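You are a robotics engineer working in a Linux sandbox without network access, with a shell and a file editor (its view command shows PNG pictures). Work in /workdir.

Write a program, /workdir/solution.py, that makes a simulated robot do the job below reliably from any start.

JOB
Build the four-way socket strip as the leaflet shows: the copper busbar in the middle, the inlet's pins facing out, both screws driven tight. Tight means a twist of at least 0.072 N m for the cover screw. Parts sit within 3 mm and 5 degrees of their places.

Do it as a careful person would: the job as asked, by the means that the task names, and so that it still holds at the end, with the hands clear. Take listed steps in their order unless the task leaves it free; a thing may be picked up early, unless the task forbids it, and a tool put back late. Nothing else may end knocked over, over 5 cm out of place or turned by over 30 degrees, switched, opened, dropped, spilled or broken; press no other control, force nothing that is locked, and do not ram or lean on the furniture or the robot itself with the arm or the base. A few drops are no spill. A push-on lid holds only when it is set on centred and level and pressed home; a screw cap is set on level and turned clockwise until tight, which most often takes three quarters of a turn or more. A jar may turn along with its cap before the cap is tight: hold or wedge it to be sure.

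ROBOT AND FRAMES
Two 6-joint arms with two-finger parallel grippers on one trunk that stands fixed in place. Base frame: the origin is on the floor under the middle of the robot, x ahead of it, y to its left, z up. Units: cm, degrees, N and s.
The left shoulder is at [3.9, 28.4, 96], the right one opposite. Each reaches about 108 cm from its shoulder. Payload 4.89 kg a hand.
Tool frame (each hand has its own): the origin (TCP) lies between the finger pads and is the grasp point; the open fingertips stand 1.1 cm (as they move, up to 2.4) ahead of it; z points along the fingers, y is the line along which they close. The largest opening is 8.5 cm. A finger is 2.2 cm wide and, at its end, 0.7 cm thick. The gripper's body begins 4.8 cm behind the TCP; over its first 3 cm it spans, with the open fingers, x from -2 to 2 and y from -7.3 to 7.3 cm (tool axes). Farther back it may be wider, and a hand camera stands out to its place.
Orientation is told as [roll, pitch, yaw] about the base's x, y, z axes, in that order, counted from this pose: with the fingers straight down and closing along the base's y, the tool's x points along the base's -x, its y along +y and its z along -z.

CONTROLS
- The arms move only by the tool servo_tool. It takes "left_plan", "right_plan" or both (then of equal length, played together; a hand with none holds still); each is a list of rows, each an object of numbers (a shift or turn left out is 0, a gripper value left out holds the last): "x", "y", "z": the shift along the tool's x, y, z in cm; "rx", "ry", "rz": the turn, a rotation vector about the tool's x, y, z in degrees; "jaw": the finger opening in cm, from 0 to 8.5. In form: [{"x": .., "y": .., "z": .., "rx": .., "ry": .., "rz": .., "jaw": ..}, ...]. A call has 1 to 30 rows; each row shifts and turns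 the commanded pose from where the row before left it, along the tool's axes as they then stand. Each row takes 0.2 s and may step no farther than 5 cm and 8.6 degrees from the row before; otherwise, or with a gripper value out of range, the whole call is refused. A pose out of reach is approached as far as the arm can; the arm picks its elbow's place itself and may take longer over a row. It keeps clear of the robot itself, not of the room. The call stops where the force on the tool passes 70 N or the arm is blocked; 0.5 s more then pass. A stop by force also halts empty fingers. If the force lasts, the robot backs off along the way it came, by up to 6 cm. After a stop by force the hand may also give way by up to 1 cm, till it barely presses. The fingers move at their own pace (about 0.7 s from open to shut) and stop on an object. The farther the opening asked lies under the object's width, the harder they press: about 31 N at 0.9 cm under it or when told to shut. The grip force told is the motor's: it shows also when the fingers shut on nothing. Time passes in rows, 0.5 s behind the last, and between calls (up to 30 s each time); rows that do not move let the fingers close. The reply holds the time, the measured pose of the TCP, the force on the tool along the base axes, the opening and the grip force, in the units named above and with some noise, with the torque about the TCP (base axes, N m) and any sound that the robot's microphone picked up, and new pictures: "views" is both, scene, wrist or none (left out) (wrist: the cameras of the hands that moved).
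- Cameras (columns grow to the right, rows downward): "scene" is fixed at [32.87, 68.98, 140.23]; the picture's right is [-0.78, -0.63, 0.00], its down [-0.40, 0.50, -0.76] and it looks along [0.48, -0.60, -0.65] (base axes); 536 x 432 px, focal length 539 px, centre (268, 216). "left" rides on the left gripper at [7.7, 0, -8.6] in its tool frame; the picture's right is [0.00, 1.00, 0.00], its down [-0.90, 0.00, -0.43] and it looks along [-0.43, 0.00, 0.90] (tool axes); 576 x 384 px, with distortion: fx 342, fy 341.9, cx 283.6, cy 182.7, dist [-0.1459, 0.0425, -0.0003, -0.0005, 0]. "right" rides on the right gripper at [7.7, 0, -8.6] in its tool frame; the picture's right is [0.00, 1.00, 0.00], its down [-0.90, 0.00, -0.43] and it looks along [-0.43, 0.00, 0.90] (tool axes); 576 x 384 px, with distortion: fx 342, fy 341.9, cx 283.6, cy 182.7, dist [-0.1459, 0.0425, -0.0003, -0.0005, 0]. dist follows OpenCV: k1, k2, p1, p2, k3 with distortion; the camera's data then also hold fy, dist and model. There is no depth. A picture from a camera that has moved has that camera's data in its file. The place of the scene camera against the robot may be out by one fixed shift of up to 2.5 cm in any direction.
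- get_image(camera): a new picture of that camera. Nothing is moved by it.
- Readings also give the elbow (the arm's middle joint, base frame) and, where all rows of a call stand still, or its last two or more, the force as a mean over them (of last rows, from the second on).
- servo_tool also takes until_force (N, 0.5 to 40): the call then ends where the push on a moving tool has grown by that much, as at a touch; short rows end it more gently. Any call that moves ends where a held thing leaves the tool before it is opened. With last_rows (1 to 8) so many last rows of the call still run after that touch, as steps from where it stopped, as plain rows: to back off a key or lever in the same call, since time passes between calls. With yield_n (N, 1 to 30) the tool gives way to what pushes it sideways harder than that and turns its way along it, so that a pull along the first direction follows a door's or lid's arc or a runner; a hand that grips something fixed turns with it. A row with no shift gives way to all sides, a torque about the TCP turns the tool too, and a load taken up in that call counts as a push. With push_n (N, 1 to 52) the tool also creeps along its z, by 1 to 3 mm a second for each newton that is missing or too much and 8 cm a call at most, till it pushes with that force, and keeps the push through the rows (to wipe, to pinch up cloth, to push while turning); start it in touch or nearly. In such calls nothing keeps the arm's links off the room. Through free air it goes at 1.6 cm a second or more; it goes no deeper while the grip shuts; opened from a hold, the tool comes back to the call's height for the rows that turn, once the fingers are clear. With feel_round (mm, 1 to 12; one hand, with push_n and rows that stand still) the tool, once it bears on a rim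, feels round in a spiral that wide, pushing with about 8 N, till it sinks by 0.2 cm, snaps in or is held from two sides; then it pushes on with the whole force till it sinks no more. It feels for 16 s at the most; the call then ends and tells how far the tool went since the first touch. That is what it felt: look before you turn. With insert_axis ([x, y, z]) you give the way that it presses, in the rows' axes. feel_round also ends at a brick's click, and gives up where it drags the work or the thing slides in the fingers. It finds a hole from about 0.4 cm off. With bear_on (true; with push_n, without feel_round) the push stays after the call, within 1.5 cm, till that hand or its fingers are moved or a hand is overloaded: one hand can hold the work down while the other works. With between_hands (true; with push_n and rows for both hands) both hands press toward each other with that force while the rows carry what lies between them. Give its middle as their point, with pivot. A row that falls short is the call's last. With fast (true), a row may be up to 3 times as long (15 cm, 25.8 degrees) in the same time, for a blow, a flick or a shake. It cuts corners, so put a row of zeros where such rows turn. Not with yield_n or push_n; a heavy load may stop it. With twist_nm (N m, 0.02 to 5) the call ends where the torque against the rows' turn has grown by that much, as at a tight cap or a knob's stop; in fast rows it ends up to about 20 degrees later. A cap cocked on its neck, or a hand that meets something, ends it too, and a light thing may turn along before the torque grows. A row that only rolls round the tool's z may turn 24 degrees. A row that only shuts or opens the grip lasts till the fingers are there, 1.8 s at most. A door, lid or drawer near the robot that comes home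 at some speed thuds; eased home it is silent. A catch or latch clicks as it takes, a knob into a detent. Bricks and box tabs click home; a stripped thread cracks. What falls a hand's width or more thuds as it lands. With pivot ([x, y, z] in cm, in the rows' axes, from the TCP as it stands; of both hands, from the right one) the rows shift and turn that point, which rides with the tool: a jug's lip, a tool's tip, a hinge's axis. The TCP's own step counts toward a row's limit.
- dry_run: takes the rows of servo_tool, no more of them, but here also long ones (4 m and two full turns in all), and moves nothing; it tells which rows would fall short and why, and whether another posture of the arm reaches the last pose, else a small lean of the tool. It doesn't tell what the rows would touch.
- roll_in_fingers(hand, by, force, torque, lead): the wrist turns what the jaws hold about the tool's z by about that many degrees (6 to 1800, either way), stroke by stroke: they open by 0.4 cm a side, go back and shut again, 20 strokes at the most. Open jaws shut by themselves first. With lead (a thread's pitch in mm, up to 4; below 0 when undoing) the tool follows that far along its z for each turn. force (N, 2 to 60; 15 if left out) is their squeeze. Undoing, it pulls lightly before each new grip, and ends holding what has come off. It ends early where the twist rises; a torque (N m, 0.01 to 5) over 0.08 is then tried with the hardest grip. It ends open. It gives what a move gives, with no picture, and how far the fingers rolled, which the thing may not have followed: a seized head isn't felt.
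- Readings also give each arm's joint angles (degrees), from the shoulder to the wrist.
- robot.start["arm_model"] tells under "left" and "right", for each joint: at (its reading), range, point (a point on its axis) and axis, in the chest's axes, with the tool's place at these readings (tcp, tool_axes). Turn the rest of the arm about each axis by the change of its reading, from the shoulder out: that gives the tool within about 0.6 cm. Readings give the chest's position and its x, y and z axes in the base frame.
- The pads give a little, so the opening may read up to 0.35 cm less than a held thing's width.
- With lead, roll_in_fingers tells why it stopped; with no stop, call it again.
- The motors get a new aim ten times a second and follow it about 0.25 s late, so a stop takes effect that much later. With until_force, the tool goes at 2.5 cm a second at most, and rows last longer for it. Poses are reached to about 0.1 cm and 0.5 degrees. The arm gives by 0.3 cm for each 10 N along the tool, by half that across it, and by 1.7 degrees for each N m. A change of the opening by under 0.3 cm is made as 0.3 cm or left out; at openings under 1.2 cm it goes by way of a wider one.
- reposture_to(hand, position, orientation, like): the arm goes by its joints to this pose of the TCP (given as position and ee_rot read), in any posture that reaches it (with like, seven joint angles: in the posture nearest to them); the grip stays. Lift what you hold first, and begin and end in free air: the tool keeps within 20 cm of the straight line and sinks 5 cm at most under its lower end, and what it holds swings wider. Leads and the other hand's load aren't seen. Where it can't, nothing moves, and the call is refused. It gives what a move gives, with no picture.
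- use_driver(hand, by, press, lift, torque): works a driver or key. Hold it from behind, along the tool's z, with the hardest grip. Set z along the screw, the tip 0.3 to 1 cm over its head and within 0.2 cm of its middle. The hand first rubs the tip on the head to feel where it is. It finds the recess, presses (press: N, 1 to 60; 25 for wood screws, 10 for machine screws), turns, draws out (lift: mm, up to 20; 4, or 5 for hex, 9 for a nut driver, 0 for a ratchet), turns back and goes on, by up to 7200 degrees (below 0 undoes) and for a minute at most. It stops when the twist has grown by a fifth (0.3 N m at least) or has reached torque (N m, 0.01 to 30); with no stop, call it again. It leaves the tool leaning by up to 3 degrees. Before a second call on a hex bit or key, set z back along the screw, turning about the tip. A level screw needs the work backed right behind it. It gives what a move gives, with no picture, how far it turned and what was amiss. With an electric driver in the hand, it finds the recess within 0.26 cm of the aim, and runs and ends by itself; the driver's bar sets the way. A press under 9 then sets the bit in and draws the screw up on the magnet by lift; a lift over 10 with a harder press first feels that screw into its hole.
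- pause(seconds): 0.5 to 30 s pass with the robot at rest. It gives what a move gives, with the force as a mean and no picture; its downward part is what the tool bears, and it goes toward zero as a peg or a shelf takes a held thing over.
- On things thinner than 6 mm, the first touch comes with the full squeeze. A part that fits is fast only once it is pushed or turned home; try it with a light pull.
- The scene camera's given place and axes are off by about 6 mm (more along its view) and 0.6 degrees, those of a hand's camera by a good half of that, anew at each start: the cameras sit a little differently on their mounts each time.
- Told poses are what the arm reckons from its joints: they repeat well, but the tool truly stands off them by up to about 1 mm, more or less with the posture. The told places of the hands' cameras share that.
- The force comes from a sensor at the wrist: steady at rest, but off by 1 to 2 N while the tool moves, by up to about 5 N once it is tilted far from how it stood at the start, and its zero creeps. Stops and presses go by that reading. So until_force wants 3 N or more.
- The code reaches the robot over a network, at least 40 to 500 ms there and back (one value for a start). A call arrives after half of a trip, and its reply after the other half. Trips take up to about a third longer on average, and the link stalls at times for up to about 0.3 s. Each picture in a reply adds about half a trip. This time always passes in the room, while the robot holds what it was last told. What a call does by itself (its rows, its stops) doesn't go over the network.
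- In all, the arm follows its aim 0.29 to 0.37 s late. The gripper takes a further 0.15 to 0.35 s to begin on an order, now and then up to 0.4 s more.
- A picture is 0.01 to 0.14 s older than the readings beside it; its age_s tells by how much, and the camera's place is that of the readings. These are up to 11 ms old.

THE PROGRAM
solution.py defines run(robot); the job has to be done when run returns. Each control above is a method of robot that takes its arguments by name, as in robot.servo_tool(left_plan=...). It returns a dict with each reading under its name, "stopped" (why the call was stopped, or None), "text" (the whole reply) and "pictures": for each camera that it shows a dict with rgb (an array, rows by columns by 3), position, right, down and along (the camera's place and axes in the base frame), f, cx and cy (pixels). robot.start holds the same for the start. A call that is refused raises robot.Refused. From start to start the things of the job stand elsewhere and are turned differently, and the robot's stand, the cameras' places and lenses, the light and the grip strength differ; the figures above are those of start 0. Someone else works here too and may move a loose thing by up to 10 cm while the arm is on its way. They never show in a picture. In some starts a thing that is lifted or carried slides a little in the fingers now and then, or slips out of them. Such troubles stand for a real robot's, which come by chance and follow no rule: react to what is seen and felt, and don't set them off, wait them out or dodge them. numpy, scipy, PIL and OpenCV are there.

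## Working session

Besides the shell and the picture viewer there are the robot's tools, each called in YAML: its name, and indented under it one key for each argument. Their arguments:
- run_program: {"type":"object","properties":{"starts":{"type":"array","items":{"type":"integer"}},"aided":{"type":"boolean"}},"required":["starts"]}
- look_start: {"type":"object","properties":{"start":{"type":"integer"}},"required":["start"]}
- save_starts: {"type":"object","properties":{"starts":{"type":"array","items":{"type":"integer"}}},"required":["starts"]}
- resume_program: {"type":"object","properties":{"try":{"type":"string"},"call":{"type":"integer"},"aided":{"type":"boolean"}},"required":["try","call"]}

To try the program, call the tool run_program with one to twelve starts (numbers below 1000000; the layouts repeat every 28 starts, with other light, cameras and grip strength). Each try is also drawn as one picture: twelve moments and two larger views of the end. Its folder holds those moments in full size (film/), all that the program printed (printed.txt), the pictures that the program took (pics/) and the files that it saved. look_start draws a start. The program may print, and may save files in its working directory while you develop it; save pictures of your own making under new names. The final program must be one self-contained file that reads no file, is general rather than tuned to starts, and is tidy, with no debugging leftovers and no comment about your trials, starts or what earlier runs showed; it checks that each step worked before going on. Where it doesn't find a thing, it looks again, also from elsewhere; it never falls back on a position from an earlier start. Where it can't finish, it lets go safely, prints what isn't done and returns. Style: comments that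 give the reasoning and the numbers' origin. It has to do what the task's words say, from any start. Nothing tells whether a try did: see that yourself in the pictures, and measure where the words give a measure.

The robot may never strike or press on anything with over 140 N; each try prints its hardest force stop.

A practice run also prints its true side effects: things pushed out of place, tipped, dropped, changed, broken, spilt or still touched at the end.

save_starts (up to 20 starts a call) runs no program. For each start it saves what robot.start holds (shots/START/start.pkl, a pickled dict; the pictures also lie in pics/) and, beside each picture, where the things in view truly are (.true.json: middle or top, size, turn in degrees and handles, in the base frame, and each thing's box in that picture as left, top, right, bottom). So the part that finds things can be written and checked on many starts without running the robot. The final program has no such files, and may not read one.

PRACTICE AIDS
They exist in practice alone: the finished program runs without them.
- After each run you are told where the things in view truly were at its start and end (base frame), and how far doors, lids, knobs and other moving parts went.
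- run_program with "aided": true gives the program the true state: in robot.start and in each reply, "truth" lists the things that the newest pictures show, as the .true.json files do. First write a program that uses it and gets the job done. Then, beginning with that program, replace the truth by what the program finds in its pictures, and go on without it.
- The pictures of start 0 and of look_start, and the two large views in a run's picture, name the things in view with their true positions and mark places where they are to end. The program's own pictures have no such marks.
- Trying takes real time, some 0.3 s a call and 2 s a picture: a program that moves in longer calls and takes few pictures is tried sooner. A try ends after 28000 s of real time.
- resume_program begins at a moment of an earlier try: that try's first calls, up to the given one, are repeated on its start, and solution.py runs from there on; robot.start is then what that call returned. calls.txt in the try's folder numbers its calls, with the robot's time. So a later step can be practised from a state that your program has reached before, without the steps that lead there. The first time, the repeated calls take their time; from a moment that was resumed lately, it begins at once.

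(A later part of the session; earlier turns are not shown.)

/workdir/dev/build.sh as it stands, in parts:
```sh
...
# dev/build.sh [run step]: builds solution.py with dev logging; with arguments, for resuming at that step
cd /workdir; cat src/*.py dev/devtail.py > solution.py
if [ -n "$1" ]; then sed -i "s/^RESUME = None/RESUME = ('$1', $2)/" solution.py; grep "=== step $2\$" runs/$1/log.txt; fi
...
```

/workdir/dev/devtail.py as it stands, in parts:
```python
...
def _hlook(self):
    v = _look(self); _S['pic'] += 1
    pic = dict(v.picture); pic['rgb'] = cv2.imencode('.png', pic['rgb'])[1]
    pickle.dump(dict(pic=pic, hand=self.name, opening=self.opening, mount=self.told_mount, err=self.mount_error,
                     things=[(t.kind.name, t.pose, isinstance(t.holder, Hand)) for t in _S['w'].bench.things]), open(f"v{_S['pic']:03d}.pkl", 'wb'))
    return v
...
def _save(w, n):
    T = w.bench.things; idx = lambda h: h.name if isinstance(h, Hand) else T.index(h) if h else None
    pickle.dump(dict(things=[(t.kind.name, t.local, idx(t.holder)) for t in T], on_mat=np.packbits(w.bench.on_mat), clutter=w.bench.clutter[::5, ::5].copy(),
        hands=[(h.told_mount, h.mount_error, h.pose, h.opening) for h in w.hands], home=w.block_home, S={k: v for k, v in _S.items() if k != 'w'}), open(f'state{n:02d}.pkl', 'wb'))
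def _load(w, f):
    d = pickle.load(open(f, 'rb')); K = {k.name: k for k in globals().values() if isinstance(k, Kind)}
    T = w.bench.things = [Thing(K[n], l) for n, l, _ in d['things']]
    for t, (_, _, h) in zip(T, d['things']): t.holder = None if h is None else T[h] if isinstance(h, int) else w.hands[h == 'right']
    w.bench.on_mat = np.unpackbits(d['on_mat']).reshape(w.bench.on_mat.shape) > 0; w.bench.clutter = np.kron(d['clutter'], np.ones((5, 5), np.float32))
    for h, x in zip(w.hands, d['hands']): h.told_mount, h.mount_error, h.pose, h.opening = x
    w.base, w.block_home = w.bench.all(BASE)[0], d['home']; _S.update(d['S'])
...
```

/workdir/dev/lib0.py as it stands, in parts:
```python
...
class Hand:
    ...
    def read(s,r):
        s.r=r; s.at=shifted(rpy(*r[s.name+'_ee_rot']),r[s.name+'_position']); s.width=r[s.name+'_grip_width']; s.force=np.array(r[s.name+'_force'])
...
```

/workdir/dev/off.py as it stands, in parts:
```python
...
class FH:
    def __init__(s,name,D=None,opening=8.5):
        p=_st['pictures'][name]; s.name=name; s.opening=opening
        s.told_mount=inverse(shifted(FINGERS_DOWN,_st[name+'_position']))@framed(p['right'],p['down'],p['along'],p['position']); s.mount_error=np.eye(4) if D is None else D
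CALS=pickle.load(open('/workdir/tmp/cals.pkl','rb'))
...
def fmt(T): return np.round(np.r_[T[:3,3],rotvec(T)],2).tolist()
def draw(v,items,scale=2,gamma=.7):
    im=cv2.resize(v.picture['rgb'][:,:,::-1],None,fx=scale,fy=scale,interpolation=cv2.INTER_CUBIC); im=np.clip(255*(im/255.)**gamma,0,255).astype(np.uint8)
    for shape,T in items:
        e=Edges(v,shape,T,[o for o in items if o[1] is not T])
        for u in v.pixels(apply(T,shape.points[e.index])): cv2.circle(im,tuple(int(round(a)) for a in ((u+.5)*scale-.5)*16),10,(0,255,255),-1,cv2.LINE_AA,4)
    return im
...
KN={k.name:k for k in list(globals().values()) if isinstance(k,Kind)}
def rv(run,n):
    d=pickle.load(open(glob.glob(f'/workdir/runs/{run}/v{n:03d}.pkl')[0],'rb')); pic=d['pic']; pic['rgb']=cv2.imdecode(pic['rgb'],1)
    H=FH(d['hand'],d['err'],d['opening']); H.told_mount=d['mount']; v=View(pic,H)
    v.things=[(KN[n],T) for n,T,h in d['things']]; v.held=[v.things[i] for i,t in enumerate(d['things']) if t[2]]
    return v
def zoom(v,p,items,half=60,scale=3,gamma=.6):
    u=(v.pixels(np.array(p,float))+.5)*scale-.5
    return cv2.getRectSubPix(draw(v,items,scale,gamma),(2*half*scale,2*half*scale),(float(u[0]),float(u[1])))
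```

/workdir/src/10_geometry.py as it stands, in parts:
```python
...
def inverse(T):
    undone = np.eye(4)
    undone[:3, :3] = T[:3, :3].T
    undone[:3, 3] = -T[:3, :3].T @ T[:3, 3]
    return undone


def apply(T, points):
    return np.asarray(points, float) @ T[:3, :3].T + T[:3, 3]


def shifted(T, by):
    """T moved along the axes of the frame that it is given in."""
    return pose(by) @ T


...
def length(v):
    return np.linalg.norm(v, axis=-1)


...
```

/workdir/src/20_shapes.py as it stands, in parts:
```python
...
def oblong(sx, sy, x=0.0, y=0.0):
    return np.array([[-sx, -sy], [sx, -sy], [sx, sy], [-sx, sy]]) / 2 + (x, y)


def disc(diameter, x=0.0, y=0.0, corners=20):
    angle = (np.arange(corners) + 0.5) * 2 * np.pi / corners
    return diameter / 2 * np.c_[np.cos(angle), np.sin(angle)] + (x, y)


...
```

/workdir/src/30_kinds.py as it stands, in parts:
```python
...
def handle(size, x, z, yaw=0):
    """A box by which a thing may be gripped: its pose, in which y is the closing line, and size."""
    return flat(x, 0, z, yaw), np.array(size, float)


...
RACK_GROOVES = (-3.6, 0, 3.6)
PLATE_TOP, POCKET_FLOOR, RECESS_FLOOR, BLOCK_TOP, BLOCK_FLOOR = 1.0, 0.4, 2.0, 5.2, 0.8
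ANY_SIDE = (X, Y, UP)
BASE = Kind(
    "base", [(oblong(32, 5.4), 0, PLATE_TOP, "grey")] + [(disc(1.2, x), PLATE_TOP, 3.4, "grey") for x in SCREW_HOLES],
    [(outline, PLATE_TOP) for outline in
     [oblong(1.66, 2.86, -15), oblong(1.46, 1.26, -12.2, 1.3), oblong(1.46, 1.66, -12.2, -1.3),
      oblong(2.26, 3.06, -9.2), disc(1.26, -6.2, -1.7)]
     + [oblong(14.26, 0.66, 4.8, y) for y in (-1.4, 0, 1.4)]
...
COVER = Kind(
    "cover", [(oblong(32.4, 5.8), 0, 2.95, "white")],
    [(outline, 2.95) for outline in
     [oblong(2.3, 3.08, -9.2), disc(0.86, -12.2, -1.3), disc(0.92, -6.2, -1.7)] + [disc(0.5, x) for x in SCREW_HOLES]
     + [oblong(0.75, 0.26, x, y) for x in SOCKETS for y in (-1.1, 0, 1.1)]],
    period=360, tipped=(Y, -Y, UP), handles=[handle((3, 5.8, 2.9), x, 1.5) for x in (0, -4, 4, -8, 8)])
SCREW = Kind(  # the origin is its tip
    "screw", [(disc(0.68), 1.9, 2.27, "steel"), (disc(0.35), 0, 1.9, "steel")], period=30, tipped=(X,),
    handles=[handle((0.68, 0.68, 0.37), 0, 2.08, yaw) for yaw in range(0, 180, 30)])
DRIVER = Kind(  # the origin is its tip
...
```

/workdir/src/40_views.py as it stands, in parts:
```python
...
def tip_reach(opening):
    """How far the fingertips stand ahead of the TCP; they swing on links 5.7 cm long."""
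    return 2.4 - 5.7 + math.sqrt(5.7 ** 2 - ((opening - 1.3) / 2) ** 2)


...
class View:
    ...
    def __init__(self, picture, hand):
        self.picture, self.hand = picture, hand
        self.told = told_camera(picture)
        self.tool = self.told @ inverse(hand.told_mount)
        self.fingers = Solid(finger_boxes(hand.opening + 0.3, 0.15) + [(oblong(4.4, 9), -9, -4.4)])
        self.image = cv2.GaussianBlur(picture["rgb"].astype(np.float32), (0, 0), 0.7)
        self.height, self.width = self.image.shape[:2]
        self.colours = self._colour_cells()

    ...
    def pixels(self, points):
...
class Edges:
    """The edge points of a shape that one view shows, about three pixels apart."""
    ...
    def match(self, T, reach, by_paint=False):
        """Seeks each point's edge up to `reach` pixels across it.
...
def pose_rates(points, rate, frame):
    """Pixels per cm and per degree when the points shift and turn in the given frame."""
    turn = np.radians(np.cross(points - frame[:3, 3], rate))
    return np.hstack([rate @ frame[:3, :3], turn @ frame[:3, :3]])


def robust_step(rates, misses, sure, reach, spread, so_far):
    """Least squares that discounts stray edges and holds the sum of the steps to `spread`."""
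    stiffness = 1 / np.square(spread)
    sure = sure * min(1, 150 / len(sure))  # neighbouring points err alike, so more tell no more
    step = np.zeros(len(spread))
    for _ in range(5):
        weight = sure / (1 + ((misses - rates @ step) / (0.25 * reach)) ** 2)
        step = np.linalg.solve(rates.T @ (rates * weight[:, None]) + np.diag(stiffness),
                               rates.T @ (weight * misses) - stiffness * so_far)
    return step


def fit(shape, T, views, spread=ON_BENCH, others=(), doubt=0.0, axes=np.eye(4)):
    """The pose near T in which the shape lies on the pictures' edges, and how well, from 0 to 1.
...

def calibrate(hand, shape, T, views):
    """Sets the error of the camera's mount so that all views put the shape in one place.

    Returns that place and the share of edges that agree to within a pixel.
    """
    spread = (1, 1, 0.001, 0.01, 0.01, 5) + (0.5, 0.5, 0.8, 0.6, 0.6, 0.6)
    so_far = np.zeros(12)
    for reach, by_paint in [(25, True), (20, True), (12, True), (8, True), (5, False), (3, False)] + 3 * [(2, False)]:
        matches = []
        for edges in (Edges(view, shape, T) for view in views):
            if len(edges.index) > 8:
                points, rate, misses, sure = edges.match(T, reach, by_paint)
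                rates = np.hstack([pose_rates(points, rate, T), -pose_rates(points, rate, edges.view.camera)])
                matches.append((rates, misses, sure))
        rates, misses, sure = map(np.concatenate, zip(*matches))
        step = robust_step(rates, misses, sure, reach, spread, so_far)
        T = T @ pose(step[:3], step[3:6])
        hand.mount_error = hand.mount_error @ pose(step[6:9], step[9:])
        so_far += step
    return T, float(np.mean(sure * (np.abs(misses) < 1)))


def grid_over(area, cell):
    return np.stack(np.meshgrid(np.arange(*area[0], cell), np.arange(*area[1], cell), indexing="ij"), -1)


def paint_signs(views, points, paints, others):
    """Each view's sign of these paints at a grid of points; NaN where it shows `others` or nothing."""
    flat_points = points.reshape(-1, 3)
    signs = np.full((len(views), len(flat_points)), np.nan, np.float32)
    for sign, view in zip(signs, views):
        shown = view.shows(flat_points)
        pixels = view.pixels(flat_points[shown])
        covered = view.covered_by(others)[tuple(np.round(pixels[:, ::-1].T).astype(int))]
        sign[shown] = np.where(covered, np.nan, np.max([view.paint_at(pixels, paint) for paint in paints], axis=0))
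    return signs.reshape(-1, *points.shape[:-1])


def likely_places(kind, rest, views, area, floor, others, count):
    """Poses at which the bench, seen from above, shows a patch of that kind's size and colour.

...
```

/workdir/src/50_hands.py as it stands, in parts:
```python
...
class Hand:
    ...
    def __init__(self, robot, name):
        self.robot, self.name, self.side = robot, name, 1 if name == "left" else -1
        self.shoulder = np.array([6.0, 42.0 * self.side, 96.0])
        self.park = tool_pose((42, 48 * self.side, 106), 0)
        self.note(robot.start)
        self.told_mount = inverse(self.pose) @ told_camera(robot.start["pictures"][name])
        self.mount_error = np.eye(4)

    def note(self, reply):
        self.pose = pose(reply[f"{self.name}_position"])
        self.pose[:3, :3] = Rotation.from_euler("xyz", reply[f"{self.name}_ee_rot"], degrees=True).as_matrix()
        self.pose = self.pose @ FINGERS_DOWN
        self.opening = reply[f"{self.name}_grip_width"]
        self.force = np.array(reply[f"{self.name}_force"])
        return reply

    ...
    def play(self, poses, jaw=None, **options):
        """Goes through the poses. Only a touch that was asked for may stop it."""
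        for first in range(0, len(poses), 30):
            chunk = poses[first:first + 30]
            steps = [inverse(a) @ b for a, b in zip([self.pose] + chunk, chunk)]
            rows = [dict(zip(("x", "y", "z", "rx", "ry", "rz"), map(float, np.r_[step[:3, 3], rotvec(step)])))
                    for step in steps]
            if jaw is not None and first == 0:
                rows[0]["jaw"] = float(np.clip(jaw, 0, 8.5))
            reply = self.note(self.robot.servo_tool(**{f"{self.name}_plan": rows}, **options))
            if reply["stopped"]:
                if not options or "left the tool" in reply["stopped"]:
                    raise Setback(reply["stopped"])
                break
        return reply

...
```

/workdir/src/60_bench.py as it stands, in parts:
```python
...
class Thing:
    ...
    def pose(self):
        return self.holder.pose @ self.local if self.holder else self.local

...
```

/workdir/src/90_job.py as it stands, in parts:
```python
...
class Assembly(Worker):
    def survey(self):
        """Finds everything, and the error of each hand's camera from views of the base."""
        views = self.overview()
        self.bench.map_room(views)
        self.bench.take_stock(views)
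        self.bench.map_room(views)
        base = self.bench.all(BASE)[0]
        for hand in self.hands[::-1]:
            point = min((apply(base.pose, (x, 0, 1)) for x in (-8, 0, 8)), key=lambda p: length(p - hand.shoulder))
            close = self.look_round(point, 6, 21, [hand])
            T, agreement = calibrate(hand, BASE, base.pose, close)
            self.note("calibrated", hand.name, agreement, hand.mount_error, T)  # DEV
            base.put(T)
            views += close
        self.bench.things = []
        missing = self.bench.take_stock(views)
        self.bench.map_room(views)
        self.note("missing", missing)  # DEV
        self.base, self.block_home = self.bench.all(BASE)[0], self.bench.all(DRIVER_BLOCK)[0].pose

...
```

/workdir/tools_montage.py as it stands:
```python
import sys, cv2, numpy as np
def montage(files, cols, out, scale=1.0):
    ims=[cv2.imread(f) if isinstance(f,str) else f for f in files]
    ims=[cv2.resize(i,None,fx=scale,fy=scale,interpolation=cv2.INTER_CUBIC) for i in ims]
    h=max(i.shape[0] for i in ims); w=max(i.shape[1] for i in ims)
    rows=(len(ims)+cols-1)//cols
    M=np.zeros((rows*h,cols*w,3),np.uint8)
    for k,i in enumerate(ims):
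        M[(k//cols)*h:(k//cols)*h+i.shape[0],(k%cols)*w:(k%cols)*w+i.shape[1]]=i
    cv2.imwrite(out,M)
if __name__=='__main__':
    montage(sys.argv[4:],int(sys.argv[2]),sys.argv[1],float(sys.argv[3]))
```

resume_program:
  try: "017_start3"
  call: 17
  aided: true

```text
start 3: the program ran to its end; ended at 31 s after 1 calls; force stops 0; side effects: none; picture: runs/018_start3/film.png
truly, at the start (base frame, cm): strip base middle [76.9, -21.5, 75.7], turned -89.0 degrees; brass busbar middle [74.5, 12.0, 75.2], turned -71.0 degrees; copper busbar middle [81.3, 14.4, 75.2], turned -71.0 degrees; brass busbar middle [77.9, 13.2, 75.2], turned -71.0 degrees; socket insert middle [65.6, 2.1, 75.1], turned 160.0 degrees; safety shutter middle [67.6, -30.3, 74.5], turned 114.0 degrees; socket insert middle [91.7, 9.4, 75.1], turned 4.0 degrees; safety shutter middle [101.1, -36.5, 74.5], turned -52.0 degrees; socket insert middle [65.3, -6.1, 75.1], turned -17.0 degrees; safety shutter middle [66.8, -62.6, 74.5], turned -139.0 degrees; socket insert middle [64.2, 23.6, 75.1], turned 38.0 degrees; safety shutter middle [62.1, -36.6, 74.5], turned -54.0 degrees; power inlet middle [60.7, -28.0, 75.2], turned -77.0 degrees; overload cutout middle [81.4, -41.0, 75.8], turned 29.0 degrees; surge block middle [69.6, -40.9, 75.1], turned 37.0 degrees; rocker unit middle [76.1, -46.0, 75.9], turned 10.0 degrees
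truly, at the end (base frame, cm): strip base middle [76.9, -21.5, 75.7], turned -89.0 degrees; brass busbar middle [74.5, 12.0, 75.2], turned -71.0 degrees; copper busbar middle [81.3, 14.4, 75.2], turned -71.0 degrees; brass busbar middle [77.9, 13.2, 75.2], turned -71.0 degrees; socket insert middle [65.6, 2.1, 75.1], turned 160.0 degrees; safety shutter middle [67.6, -30.3, 74.5], turned 114.0 degrees; socket insert middle [91.7, 9.4, 75.1], turned 4.0 degrees; safety shutter middle [101.1, -36.5, 74.5], turned -52.0 degrees; socket insert middle [65.3, -6.1, 75.1], turned -17.0 degrees; safety shutter middle [66.8, -62.6, 74.5], turned -139.0 degrees; socket insert middle [64.2, 23.6, 75.1], turned 38.0 degrees; safety shutter middle [62.1, -36.6, 74.5], turned -54.0 degrees; power inlet middle [60.7, -28.0, 75.2], turned -77.0 degrees; overload cutout middle [81.4, -41.0, 75.8], turned 29.0 degrees; surge block middle [69.6, -40.9, 75.1], turned 37.0 degrees; rocker unit middle [76.1, -46.0, 75.9], turned 10.0 degrees
```

```bash
cd /workdir && cat runs/018_start3/printed.txt; ls runs/018_start3 runs/018_start3/pics; grep -n "use_driver\|get_image" runs/017_start3/calls.txt | tail -14 | tr '\n' ';'
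```

```text
runs/018_start3:
calls.txt
film
film.png
pics
printed.txt
solution.py

runs/018_start3/pics:
024_right.json
024_right.png
402:402 898.1 s get_image;409:409 914.2 s get_image;415:415 926.7 s get_image;423:423 947.5 s get_image;426:426 958.1 s get_image;428:428 963.1 s get_image;430:430 968.5 s get_image;432:432 971.7 s get_image;434:434 974.6 s get_image;436:436 977.8 s get_image;439:439 984.3 s get_image;441:441 987.5 s get_image;443:443 990.4 s get_image;445:445 993.6 s get_image;
```

```bash
cd /workdir && cat > solution.py <<'EOF'
def run(robot):
    seen = set(); out = open('truth.txt', 'w')
    for rows in ([{'z': 0}], [{'z': 4}] * 2, [{'x': -3, 'y': 3}] * 4):
        r = robot.servo_tool(right_plan=rows, views='wrist')
        out.write(str([t['name'] for t in r['truth']]) + '\n')
        for t in r['truth']:
            if t['name'] not in seen:
                seen.add(t['name']); out.write(str({k: v for k, v in t.items() if k != 'box'}) + '\n')
    out.close()
EOF
```

```text
(no output)
```

resume_program:
  try: "017_start3"
  call: 17
  aided: true

```text
start 3: the program ran to its end; ended at 35 s after 3 calls; force stops 0; side effects: none; picture: runs/019_start3/film.png
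truly, at the start (base frame, cm): strip base middle [76.9, -21.5, 75.7], turned -89.0 degrees; brass busbar middle [74.5, 12.0, 75.2], turned -71.0 degrees; copper busbar middle [81.3, 14.4, 75.2], turned -71.0 degrees; brass busbar middle [77.9, 13.2, 75.2], turned -71.0 degrees; socket insert middle [65.6, 2.1, 75.1], turned 160.0 degrees; safety shutter middle [67.6, -30.3, 74.5], turned 114.0 degrees; socket insert middle [91.7, 9.4, 75.1], turned 4.0 degrees; safety shutter middle [101.1, -36.5, 74.5], turned -52.0 degrees; socket insert middle [65.3, -6.1, 75.1], turned -17.0 degrees; safety shutter middle [66.8, -62.6, 74.5], turned -139.0 degrees; socket insert middle [64.2, 23.6, 75.1], turned 38.0 degrees; safety shutter middle [62.1, -36.6, 74.5], turned -54.0 degrees; power inlet middle [60.7, -28.0, 75.2], turned -77.0 degrees; overload cutout middle [81.4, -41.0, 75.8], turned 29.0 degrees; surge block middle [69.6, -40.9, 75.1], turned 37.0 degrees; rocker unit middle [76.1, -46.0, 75.9], turned 10.0 degrees
truly, at the end (base frame, cm): strip base middle [76.9, -21.5, 75.7], turned -89.0 degrees; brass busbar middle [74.5, 12.0, 75.2], turned -71.0 degrees; copper busbar middle [81.3, 14.4, 75.2], turned -71.0 degrees; brass busbar middle [77.9, 13.2, 75.2], turned -71.0 degrees; socket insert middle [65.6, 2.1, 75.1], turned 160.0 degrees; safety shutter middle [67.6, -30.3, 74.5], turned 114.0 degrees; socket insert middle [91.7, 9.4, 75.1], turned 4.0 degrees; safety shutter middle [101.1, -36.5, 74.5], turned -52.0 degrees; socket insert middle [65.3, -6.1, 75.1], turned -17.0 degrees; safety shutter middle [66.8, -62.6, 74.5], turned -139.0 degrees; socket insert middle [64.2, 23.6, 75.1], turned 38.0 degrees; safety shutter middle [62.1, -36.6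, 74.5], turned -54.0 degrees; power inlet middle [60.7, -28.0, 75.2], turned -77.0 degrees; overload cutout middle [81.4, -41.0, 75.8], turned 29.0 degrees; surge block middle [69.6, -40.9, 75.1], turned 37.0 degrees; rocker unit middle [76.1, -46.0, 75.9], turned 10.0 degrees
```

```bash
cd /workdir && cat runs/019_start3/truth.txt | cut -c1-330
```

```text
['strip base', 'brass busbar', 'copper busbar', 'brass busbar', 'socket insert', 'safety shutter', 'socket insert', 'safety shutter', 'socket insert', 'safety shutter', 'socket insert', 'safety shutter', 'power inlet', 'overload cutout', 'surge block', 'rocker unit']
{'name': 'strip base', 'centre': [76.9, -21.5, 75.7], 'size': [32.0, 5.4, 3.4], 'yaw': -89.0, 'tilt': 0, 'foot_top_z': [74.0, 77.4]}
{'name': 'brass busbar', 'centre': [74.5, 12.0, 75.2], 'size': [14.2, 0.6, 1.6], 'yaw': -71.0, 'tilt': 0, 'foot_top_z': [74.4, 76.0]}
{'name': 'copper busbar', 'centre': [81.3, 14.4, 75.2], 'size': [14.2, 0.6, 1.6], 'yaw': -71.0, 'tilt': 0, 'foot_top_z': [74.4, 76.0]}
{'name': 'socket insert', 'centre': [65.6, 2.1, 75.1], 'size': [4.0, 4.7, 2.3], 'yaw': 160.0, 'tilt': 0, 'foot_top_z': [74.0, 76.3]}
{'name': 'safety shutter', 'centre': [67.6, -30.3, 74.5], 'size': [2.6, 3.0, 1.0], 'yaw': 114.0, 'tilt': 0, 'foot_top_z': [74.0, 75.0]}
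{'name': 'power inlet', 'centre': [60.7, -28.0, 75.2], 'size': [1.6, 2.8, 2.4], 'yaw': -77.0, 'tilt': 0, 'foot_top_z': [74.0, 76.4]}
{'name': 'overload cutout', 'centre': [81.4, -41.0, 75.8], 'size': [1.4, 1.6, 3.7], 'yaw': 29.0, 'tilt': 0, 'foot_top_z': [74.0, 77.7]}
{'name': 'surge block', 'centre': [69.6, -40.9, 75.1], 'size': [1.4, 1.2, 2.2], 'yaw': 37.0, 'tilt': 0, 'foot_top_z': [74.0, 76.2]}
{'name': 'rocker unit', 'centre': [76.1, -46.0, 75.9], 'size': [2.2, 3.0, 3.8], 'yaw': 10.0, 'tilt': 0, 'foot_top_z': [74.0, 77.8]}
['strip base', 'brass busbar', 'copper busbar', 'brass busbar', 'socket insert', 'safety shutter', 'socket insert', 'safety shutter', 'socket insert', 'safety shutter', 'socket insert', 'safety shutter', 'power inlet', 'overload cutout', 'surge block', 'rocker unit']
['strip base', 'brass busbar', 'copper busbar', 'brass busbar', 'socket insert', 'safety shutter', 'socket insert', 'safety shutter', 'socket insert', 'safety shutter', 'socket insert', 'safety shutter', 'power inlet', 'overload cutout', 'surge block', 'rocker unit']
```

```bash
cd /workdir && export OMP_NUM_THREADS=1 OPENBLAS_NUM_THREADS=1 && cat > tmp/v1.py <<'EOF'
exec(open('/workdir/dev/off.py').read())
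D=pose((-.17,-.09,-.43),(.43,.09,.03)); ims=[]
for n in (88,89,90,91):
    v=rv('017_start3',n); v.hand.mount_error=D
    sc=v.held[0] if v.held else min([t for t in v.things if t[0] is SCREW],key=lambda t:length(t[1][:3,3]-v.tool[:3,3]))
    T,q=fit(SCREW,sc[1],[v],(1,1,.005,.01,.01,20),(),.5); print(q)
    ims.append(np.vstack([zoom(v,apply(T,SCREW.middle),it,40,5,.7) for it in ([],[(SCREW,T)])]))
cv2.imwrite('tmp/a.png',np.hstack(ims))
ims=[draw(rv('017_start3',n),[],1,.7) for n in (84,86,87,91)]
cv2.imwrite('tmp/b.png',np.vstack([np.hstack(ims[:2]),np.hstack(ims[2:])]))
EOF
python3 tmp/v1.py
```

```text
0.5564066169663161
0.4636950751990327
0.5755245982397795
0.3422703302448486
```

View /workdir/tmp/a.png

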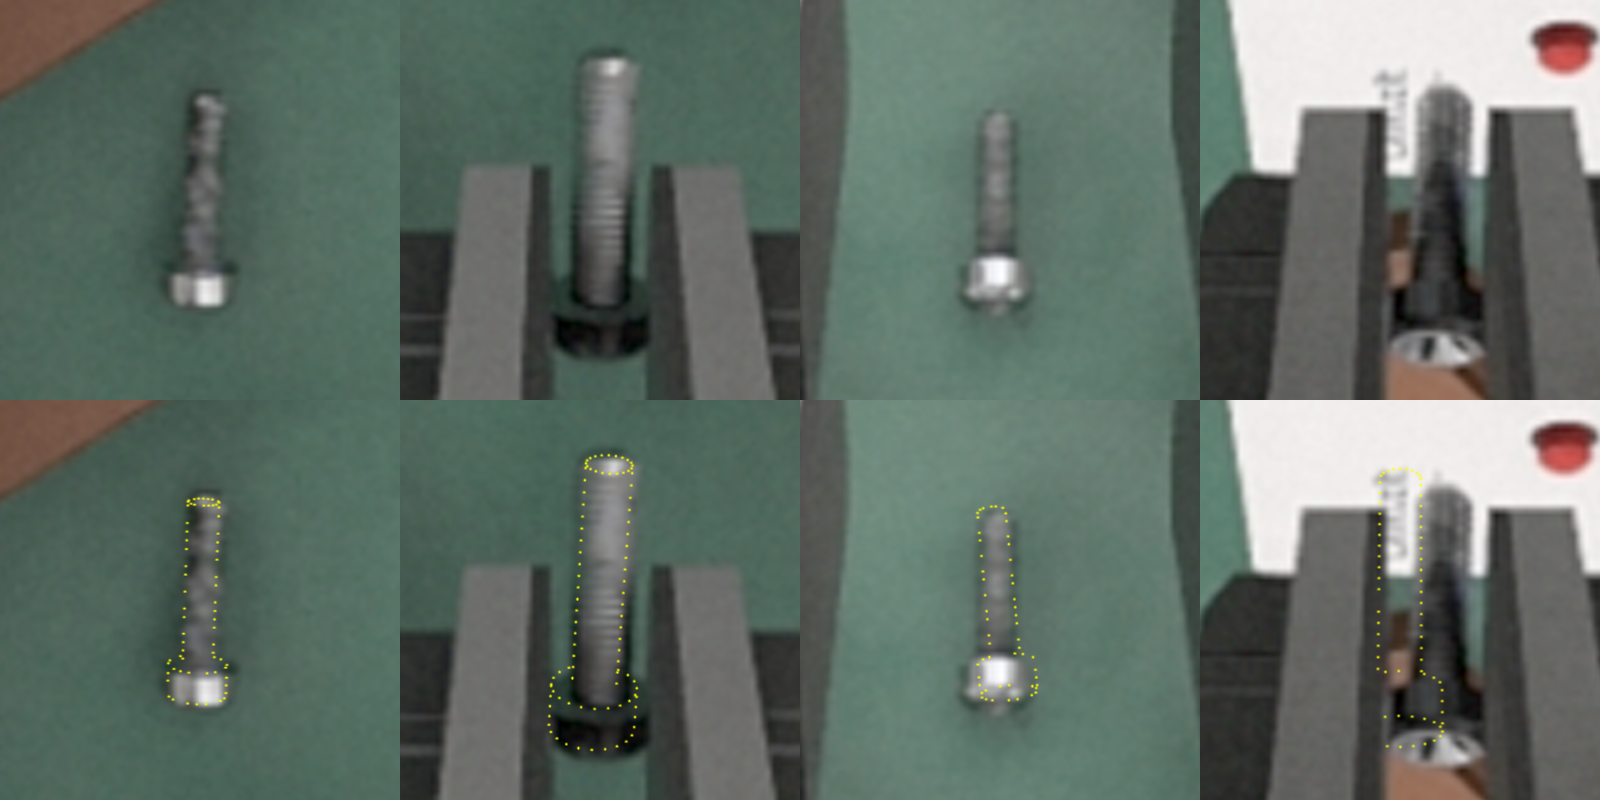

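View /workdir/tmp/b.png

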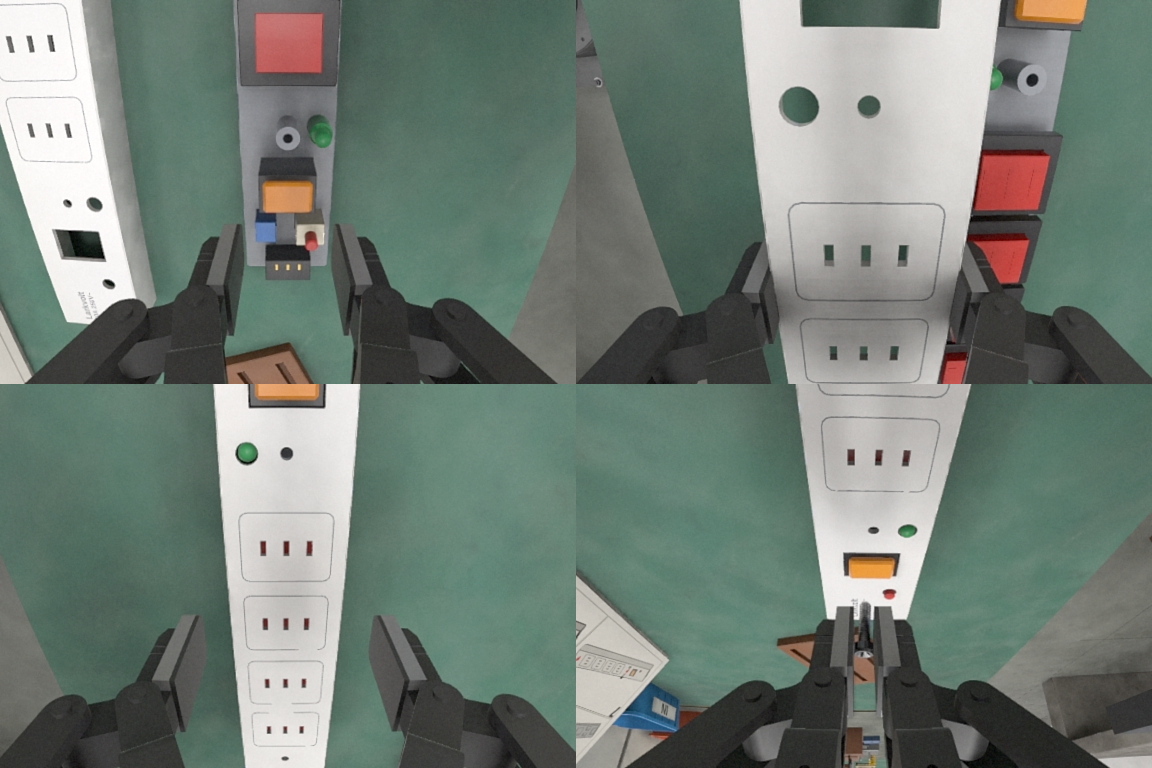

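```bash
cd /workdir && export OMP_NUM_THREADS=1 OPENBLAS_NUM_THREADS=1 && cat > tmp/v1.py <<'EOF'
exec(open('/workdir/dev/off.py').read())
from scipy.optimize import least_squares
D=pose((-.17,-.09,-.43),(.43,.09,.03))
print([(n,rv('017_start3',n).hand.opening) for n in (22,23,34,66,70,74,86,89,91,92,101)])
# cover dims
def dims(shape,T,vs,G,sp0=(1,1,.3,.01,.01,5)):
    for it in range(3): T,q=fit(shape,T,vs,sp0,(),0)
    n=len(vs); M=[]
    for k,v in enumerate(vs):
        e=Edges(v,shape,T); pts,rate,mis,su=e.match(T,4)
        if len(pts): M.append((np.hstack([np.array([(rate*(g[e.index]@T[:3,:3].T)).sum(1) for g in G.values()]).T,pose_rates(pts,rate,T),np.kron(np.eye(n)[k],rate)]),mis,su))
    R,m,su=map(np.concatenate,zip(*M)); sp=(.3,)*len(G)+sp0+(.05,)*3*n
    st=robust_step(R*4,m*4,su,8,sp,np.zeros(len(sp)))
    print(f'q {q:.2f}',fmt(T),' '.join(f'{k} {x:.3f}' for k,x in zip(G,st)))
for run,hn,D in (('017_start3','right',D),('017_start3','left',pose((.19,-.14,.3),(.27,.33,.27))),('017_start0','left',pose((.37,.1,.19),(-.07,0,.06))),('017_start0','right',pose((-.19,.21,-.61),(.23,-.22,-.29)))):
    V=[rv(run,k) for k in range(9,21)]; T=[T for k,T in V[0].things if k is COVER][0]; vs=[v for v in V if v.hand.name==hn]
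    for v in vs: v.hand.mount_error=D
    S=COVER; P=S.points; hole=length(S.brighter)>0; z=P[:,2]; horiz=np.abs(S.tangents[:,2])<.5; side=np.where(np.abs(S.face1[:,2:])<.5,S.face1,0)
    near=lambda x,y,r:(hole&(length(P[:,:2]-(x,y))<r))[:,None]
    G={'wide':~hole[:,None]*side*Y,'long':~hole[:,None]*side*X,'zfoot':(horiz&(z<.1))[:,None]*UP,'ztopedge':(~hole&horiz&(z>1))[:,None]*UP,'rock':near(-9.2,0,2)*S.brighter,'cut':near(-12.2,-1.3,.6)*S.brighter,'lens':near(-6.2,-1.7,.6)*S.brighter,'scr':(near(-6.2,0,.4)|near(14.8,0,.4))*S.brighter,
       'slotx':(hole&(P[:,0]>-4)&(P[:,0]<13))[:,None]*S.brighter*X,'sloty':(hole&(P[:,0]>-4)&(P[:,0]<13))[:,None]*S.brighter*Y}
    dims(S,T,vs,G)
EOF
python3 tmp/v1.py
```

```text
[(22, 0.15), (23, 0.15), (34, 4.71), (66, 1.21), (70, 1.4), (74, 1.21), (86, 5.89), (89, 0.87), (91, 0.87), (92, 8.53), (101, 0.87)]
q 0.24 [88.69, -17.8, 73.73, 0.0, -0.0, -93.82] wide 0.056 long 0.144 zfoot 0.168 ztopedge 0.015 rock -0.216 cut 0.000 lens -0.075 scr 0.007 slotx 0.015 sloty 0.007
q 0.64 [88.16, -17.71, 74.04, 0.0, -0.0, -93.5] wide 0.056 long 0.052 zfoot -0.102 ztopedge -0.044 rock 0.005 cut -0.003 lens 0.014 scr 0.009 slotx 0.012 sloty 0.008Traceback (most recent call last):
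  File "/workdir/tmp/v1.py", line 22, in <module>
    dims(S,T,vs,G)
    ~~~~^^^^^^^^^^
  File "/workdir/tmp/v1.py", line 10, in dims
    e=Edges(v,shape,T); pts,rate,mis,su=e.match(T,4)
                                        ~~~~~~~^^^^^
  File "/workdir/src/40_views.py", line 134, in match
    profile = sum(cv2.remap(view.image, line, None, cv2.INTER_CUBIC) for line in lines) / 3
              ~~~^^^^^^^^^^^^^^^^^^^^^^^^^^^^^^^^^^^^^^^^^^^^^^^^^^^^^^^^^^^^^^^^^^^^^^
  File "/workdir/src/40_views.py", line 134, in <genexpr>
    profile = sum(cv2.remap(view.image, line, None, cv2.INTER_CUBIC) for line in lines) / 3
                  ~~~~~~~~~^^^^^^^^^^^^^^^^^^^^^^^^^^^^^^^^^^^^^^^^^
cv2.error: OpenCV(4.12.0) /io/opencv/modules/imgproc/src/imgwarp.cpp:1703: error: (-215:Assertion failed) !_map1.empty() in function 'remap'
```

```bash
cd /workdir && export OMP_NUM_THREADS=1 OPENBLAS_NUM_THREADS=1 && cat > dev/ed.py <<'EOF'
def sub(f,a,b):
    f='/workdir/'+f; s=open(f).read(); assert s.count(a)==1,(f,a,s.count(a)); open(f,'w').write(s.replace(a,b))
def between(f,a,b,new):
    f='/workdir/'+f; s=open(f).read(); assert s.count(a)==1,(f,a,s.count(a)); i=s.index(a); j=s.index(b,i+1) if b else len(s); open(f,'w').write(s[:i]+new+s[j:])
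EOF
python3 - <<'EOF'
exec(open('/workdir/dev/ed.py').read())
between('src/40_views.py','def calibrate(','def grid_over','''def calibrate(hand, shape, T, views):
    """Sets the error of the camera's mount so that all views put the shape in one place.

    The arm errs by up to 1 mm with its posture, so each view may shift the shape by that much.
    Returns the place and the share of edges that agree to within a pixel.
    """
    spread = (1, 1, 0.001, 0.01, 0.01, 5) + (0.5, 0.5, 0.8, 0.6, 0.6, 0.6) + (0.15,) * 3 * len(views)
    so_far = np.zeros(len(spread))
    for reach, by_paint in [(25, True), (20, True), (12, True), (8, True), (5, False), (3, False)] + 3 * [(2, False)]:
        matches = []
        for view, own, shift in zip(views, np.eye(len(views)), so_far[12:].reshape(-1, 3)):
            edges = Edges(view, shape, shifted(T, shift))
            if len(edges.index) > 8:
                points, rate, misses, sure = edges.match(shifted(T, shift), reach, by_paint)
                rates = [pose_rates(points, rate, T), -pose_rates(points, rate, view.camera), np.kron(own, rate)]
                matches.append((np.hstack(rates), misses, sure))
        rates, misses, sure = map(np.concatenate, zip(*matches))
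        step = robust_step(rates, misses, sure, reach, spread, so_far, 900)
        T = T @ pose(step[:3], step[3:6])
        hand.mount_error = hand.mount_error @ pose(step[6:9], step[9:12])
        so_far += step
    return T, float(np.mean(sure * (np.abs(misses) < 1)))


def find_fingers(views):
    """By how much the wide open fingers stand off the told tool, in its axes.

    Each fingertip turns a light strip toward the camera, 0.51 by 3.41 cm, whose edges are sought.
    """
    view, across, along = views[0], 8.52 / 2 + np.array([0.15, 0.66]), tip_reach(8.52) - np.array([3.72, 0.31])
    edges = ([(1.1, side * y, z) for side in (-1, 1) for y in across for z in np.linspace(*along, 14)[1:-1]],
             [(1.1, side * y, z) for side in (-1, 1) for y in np.linspace(*across, 8)[1:-1] for z in along])
    slopes = [sum(np.sqrt(length(cv2.Sobel(view.image, -1, *order))) for view in views) for order in ((1, 0), (0, 1))]
    best = np.zeros(3)
    for step in (0.04, 0.01):
        shifts = best + step * np.array([*itertools.product(range(-7, 8), repeat=3)])
        places = [view.pixels(apply(view.tool, points + shifts[:, None])).astype(np.float32) for points in edges]
        best = shifts[np.argmax(sum(cv2.remap(slope, at, None, cv2.INTER_CUBIC).mean(1)
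                                    for slope, at in zip(slopes, places)))]
    return best


''')
sub('src/40_views.py','def robust_step(rates, misses, sure, reach, spread, so_far):','def robust_step(rates, misses, sure, reach, spread, so_far, worth=150):')
sub('src/40_views.py','min(1, 150 / len(sure))','min(1, worth / len(sure))')
sub('src/40_views.py',"self.tool = self.told @ inverse(hand.told_mount)","self.tool = self.told @ inverse(hand.told_mount) @ hand.offset")
sub('src/50_hands.py',"""        self.note(robot.start)
""","""        self.mount_error, self.offset = np.eye(4), np.eye(4)  # of the camera and the fingers from what is told
        self.note(robot.start)
""")
sub('src/50_hands.py',"""name])
        self.mount_error = np.eye(4)
""","""name])
""")
sub('src/50_hands.py',"self.pose = self.pose @ FINGERS_DOWN","self.pose = self.pose @ FINGERS_DOWN @ self.offset")
sub('src/50_hands.py',"steps = [inverse(a) @ b for","steps = [self.offset @ inverse(a) @ b @ inverse(self.offset) for")
sub('src/90_job.py',"""            self.note("calibrated", hand.name, agreement, hand.mount_error, T)  # DEV
""","""            hand.offset = pose(find_fingers(close))
            hand.pose = hand.pose @ hand.offset
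            self.note("calibrated", hand.name, agreement, hand.mount_error, T, hand.offset)  # DEV
""")
sub('src/30_kinds.py','[(oblong(32.4, 5.8), 0, 2.95, "white")]','[(oblong(32.5, 5.9), 0, COVER_TOP, "white")]')
sub('src/30_kinds.py','[(outline, 2.95) for','[(outline, COVER_TOP) for')
sub('src/30_kinds.py','handle((3, 5.8, 2.9), x, 1.5)','handle((3, 5.9, 3), x, 1.5)')
sub('src/30_kinds.py','BLOCK_TOP, BLOCK_FLOOR = 1.0, 0.4, 2.0, 5.2, 0.8','COVER_TOP, BLOCK_TOP, BLOCK_FLOOR = 1.0, 0.4, 2.0, 3.0, 5.2, 0.8')
sub('src/30_kinds.py','[(disc(0.68), 1.9, 2.27, "steel"), (disc(0.35), 0, 1.9, "steel")]','[(disc(0.7), 2, 2.3, "steel"), (disc(0.4), 0, 2, "steel")]')
sub('src/30_kinds.py','handle((0.68, 0.68, 0.37), 0, 2.08, yaw)','handle((0.7, 0.7, 0.3), 0, 2.15, yaw)')
sub('dev/off.py',"s.opening=opening\n","s.opening=opening; s.offset=np.eye(4)\n")
sub('dev/off.py',"H.told_mount=d['mount'];","H.told_mount=d['mount']; H.offset=d.get('offset',np.eye(4)) if off is None else off; H.mount_error=H.mount_error if err is None else err;")
sub('dev/off.py',"def rv(run,n):","def rv(run,n,err=None,off=None):")
sub('dev/devtail.py',"err=self.mount_error,","err=self.mount_error, offset=self.offset,")
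sub('dev/devtail.py',"(h.told_mount, h.mount_error, h.pose, h.opening) for","(h.told_mount, h.mount_error, h.offset, h.pose, h.opening) for")
sub('dev/devtail.py',"h.told_mount, h.mount_error, h.pose, h.opening = x","h.told_mount, h.mount_error, h.offset, h.pose, h.opening = x")
EOF
cat > tmp/v1.py <<'EOF'
exec(open('/workdir/dev/off.py').read())
run='017_start3'
V=[rv(run,k) for k in range(9,15)]; H=V[0].hand
for v in V: v.hand=H
T,a=calibrate(H,BASE,[T for k,T in V[0].things if k is BASE][0],V); off=pose(find_fingers(V)); print(a,fmt(H.mount_error),fmt(off))
ims=[]
for n in (22,30,34,50,58,66,70,74,78,82):
    v=rv(run,n,H.mount_error,off); k,T=v.held[0]; oth=[t for t in v.things if t[1] is not T]
    T=v.tool@inverse(rv(run,n).tool)@T
    T1,q1=fit(k,T,[v],(.1,.02,.01,.03,.05,.1),oth,axes=v.tool); T2,q2=fit(k,T,[v],(.5,.02,.5,.1,10,.1),oth,.6,v.tool)
    print(k.name,f'{q1:.2f}',fmt(inverse(v.tool)@T1@inverse(T)@v.tool),f'{q2:.2f}',fmt(inverse(v.tool)@T2@inverse(T)@v.tool))
    ims.append(zoom(v,apply(T,k.middle),[(k,T1)],85,2,.6))
cv2.imwrite('tmp/a.png',np.vstack([np.hstack(ims[:5]),np.hstack(ims[5:])]))
EOF
python3 tmp/v1.py
```

```text
0.9261433988486626 [-0.17, -0.08, -0.43, 0.44, 0.09, 0.04] [0.12, 0.03, 0.09, 0.0, 0.0, 0.0]
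brass busbar 0.19 [-0.04, 0.04, -0.0, 0.0, -0.0, 0.13] 0.53 [-0.13, 0.08, -0.02, 0.0, 0.1, 0.13]
copper busbar 0.05 [-0.12, -0.01, -0.0, -0.0, 0.0, -0.05] 0.19 [-0.24, 0.07, 0.04, 0.05, 0.39, 0.22]
insert 0.50 [0.0, 0.06, -0.0, -0.0, 0.0, 0.02] 0.50 [0.23, 0.01, -0.37, -0.02, 3.17, 0.03]
shutter 0.34 [0.05, 0.03, 0.0, 0.0, 0.0, 0.0] 0.44 [-0.09, 0.06, 0.26, 0.01, -1.41, 0.01]
shutter 0.13 [0.05, -0.02, 0.0, -0.0, -0.0, -0.01] 0.56 [-0.25, -0.01, 0.15, -0.01, -1.54, -0.01]
surge block 0.02 [-0.0, 0.01, -0.0, -0.0, 0.0, 0.0] 0.13 [-0.04, 0.01, -0.44, -0.0, -1.33, 0.0]
cutout 0.14 [0.18, -0.01, 0.0, -0.0, 0.0, 0.02] 0.63 [-0.69, -0.03, 0.34, -0.02, 1.83, -0.0]
pilot lens 0.04 [-0.09, -0.01, -0.0, -0.0, 0.0, 0.0] 0.18 [0.13, -0.0, 0.56, 0.02, -14.54, 0.01]
inlet 0.15 [0.01, -0.06, -0.0, -0.0, 0.0, -0.0] 0.33 [0.82, -0.03, -1.12, -0.0, -8.62, -0.0]
rocker 0.13 [0.02, -0.03, 0.0, -0.0, 0.0, 0.02] 0.23 [-1.12, -0.01, 0.24, -0.01, 19.11, -0.0]
```

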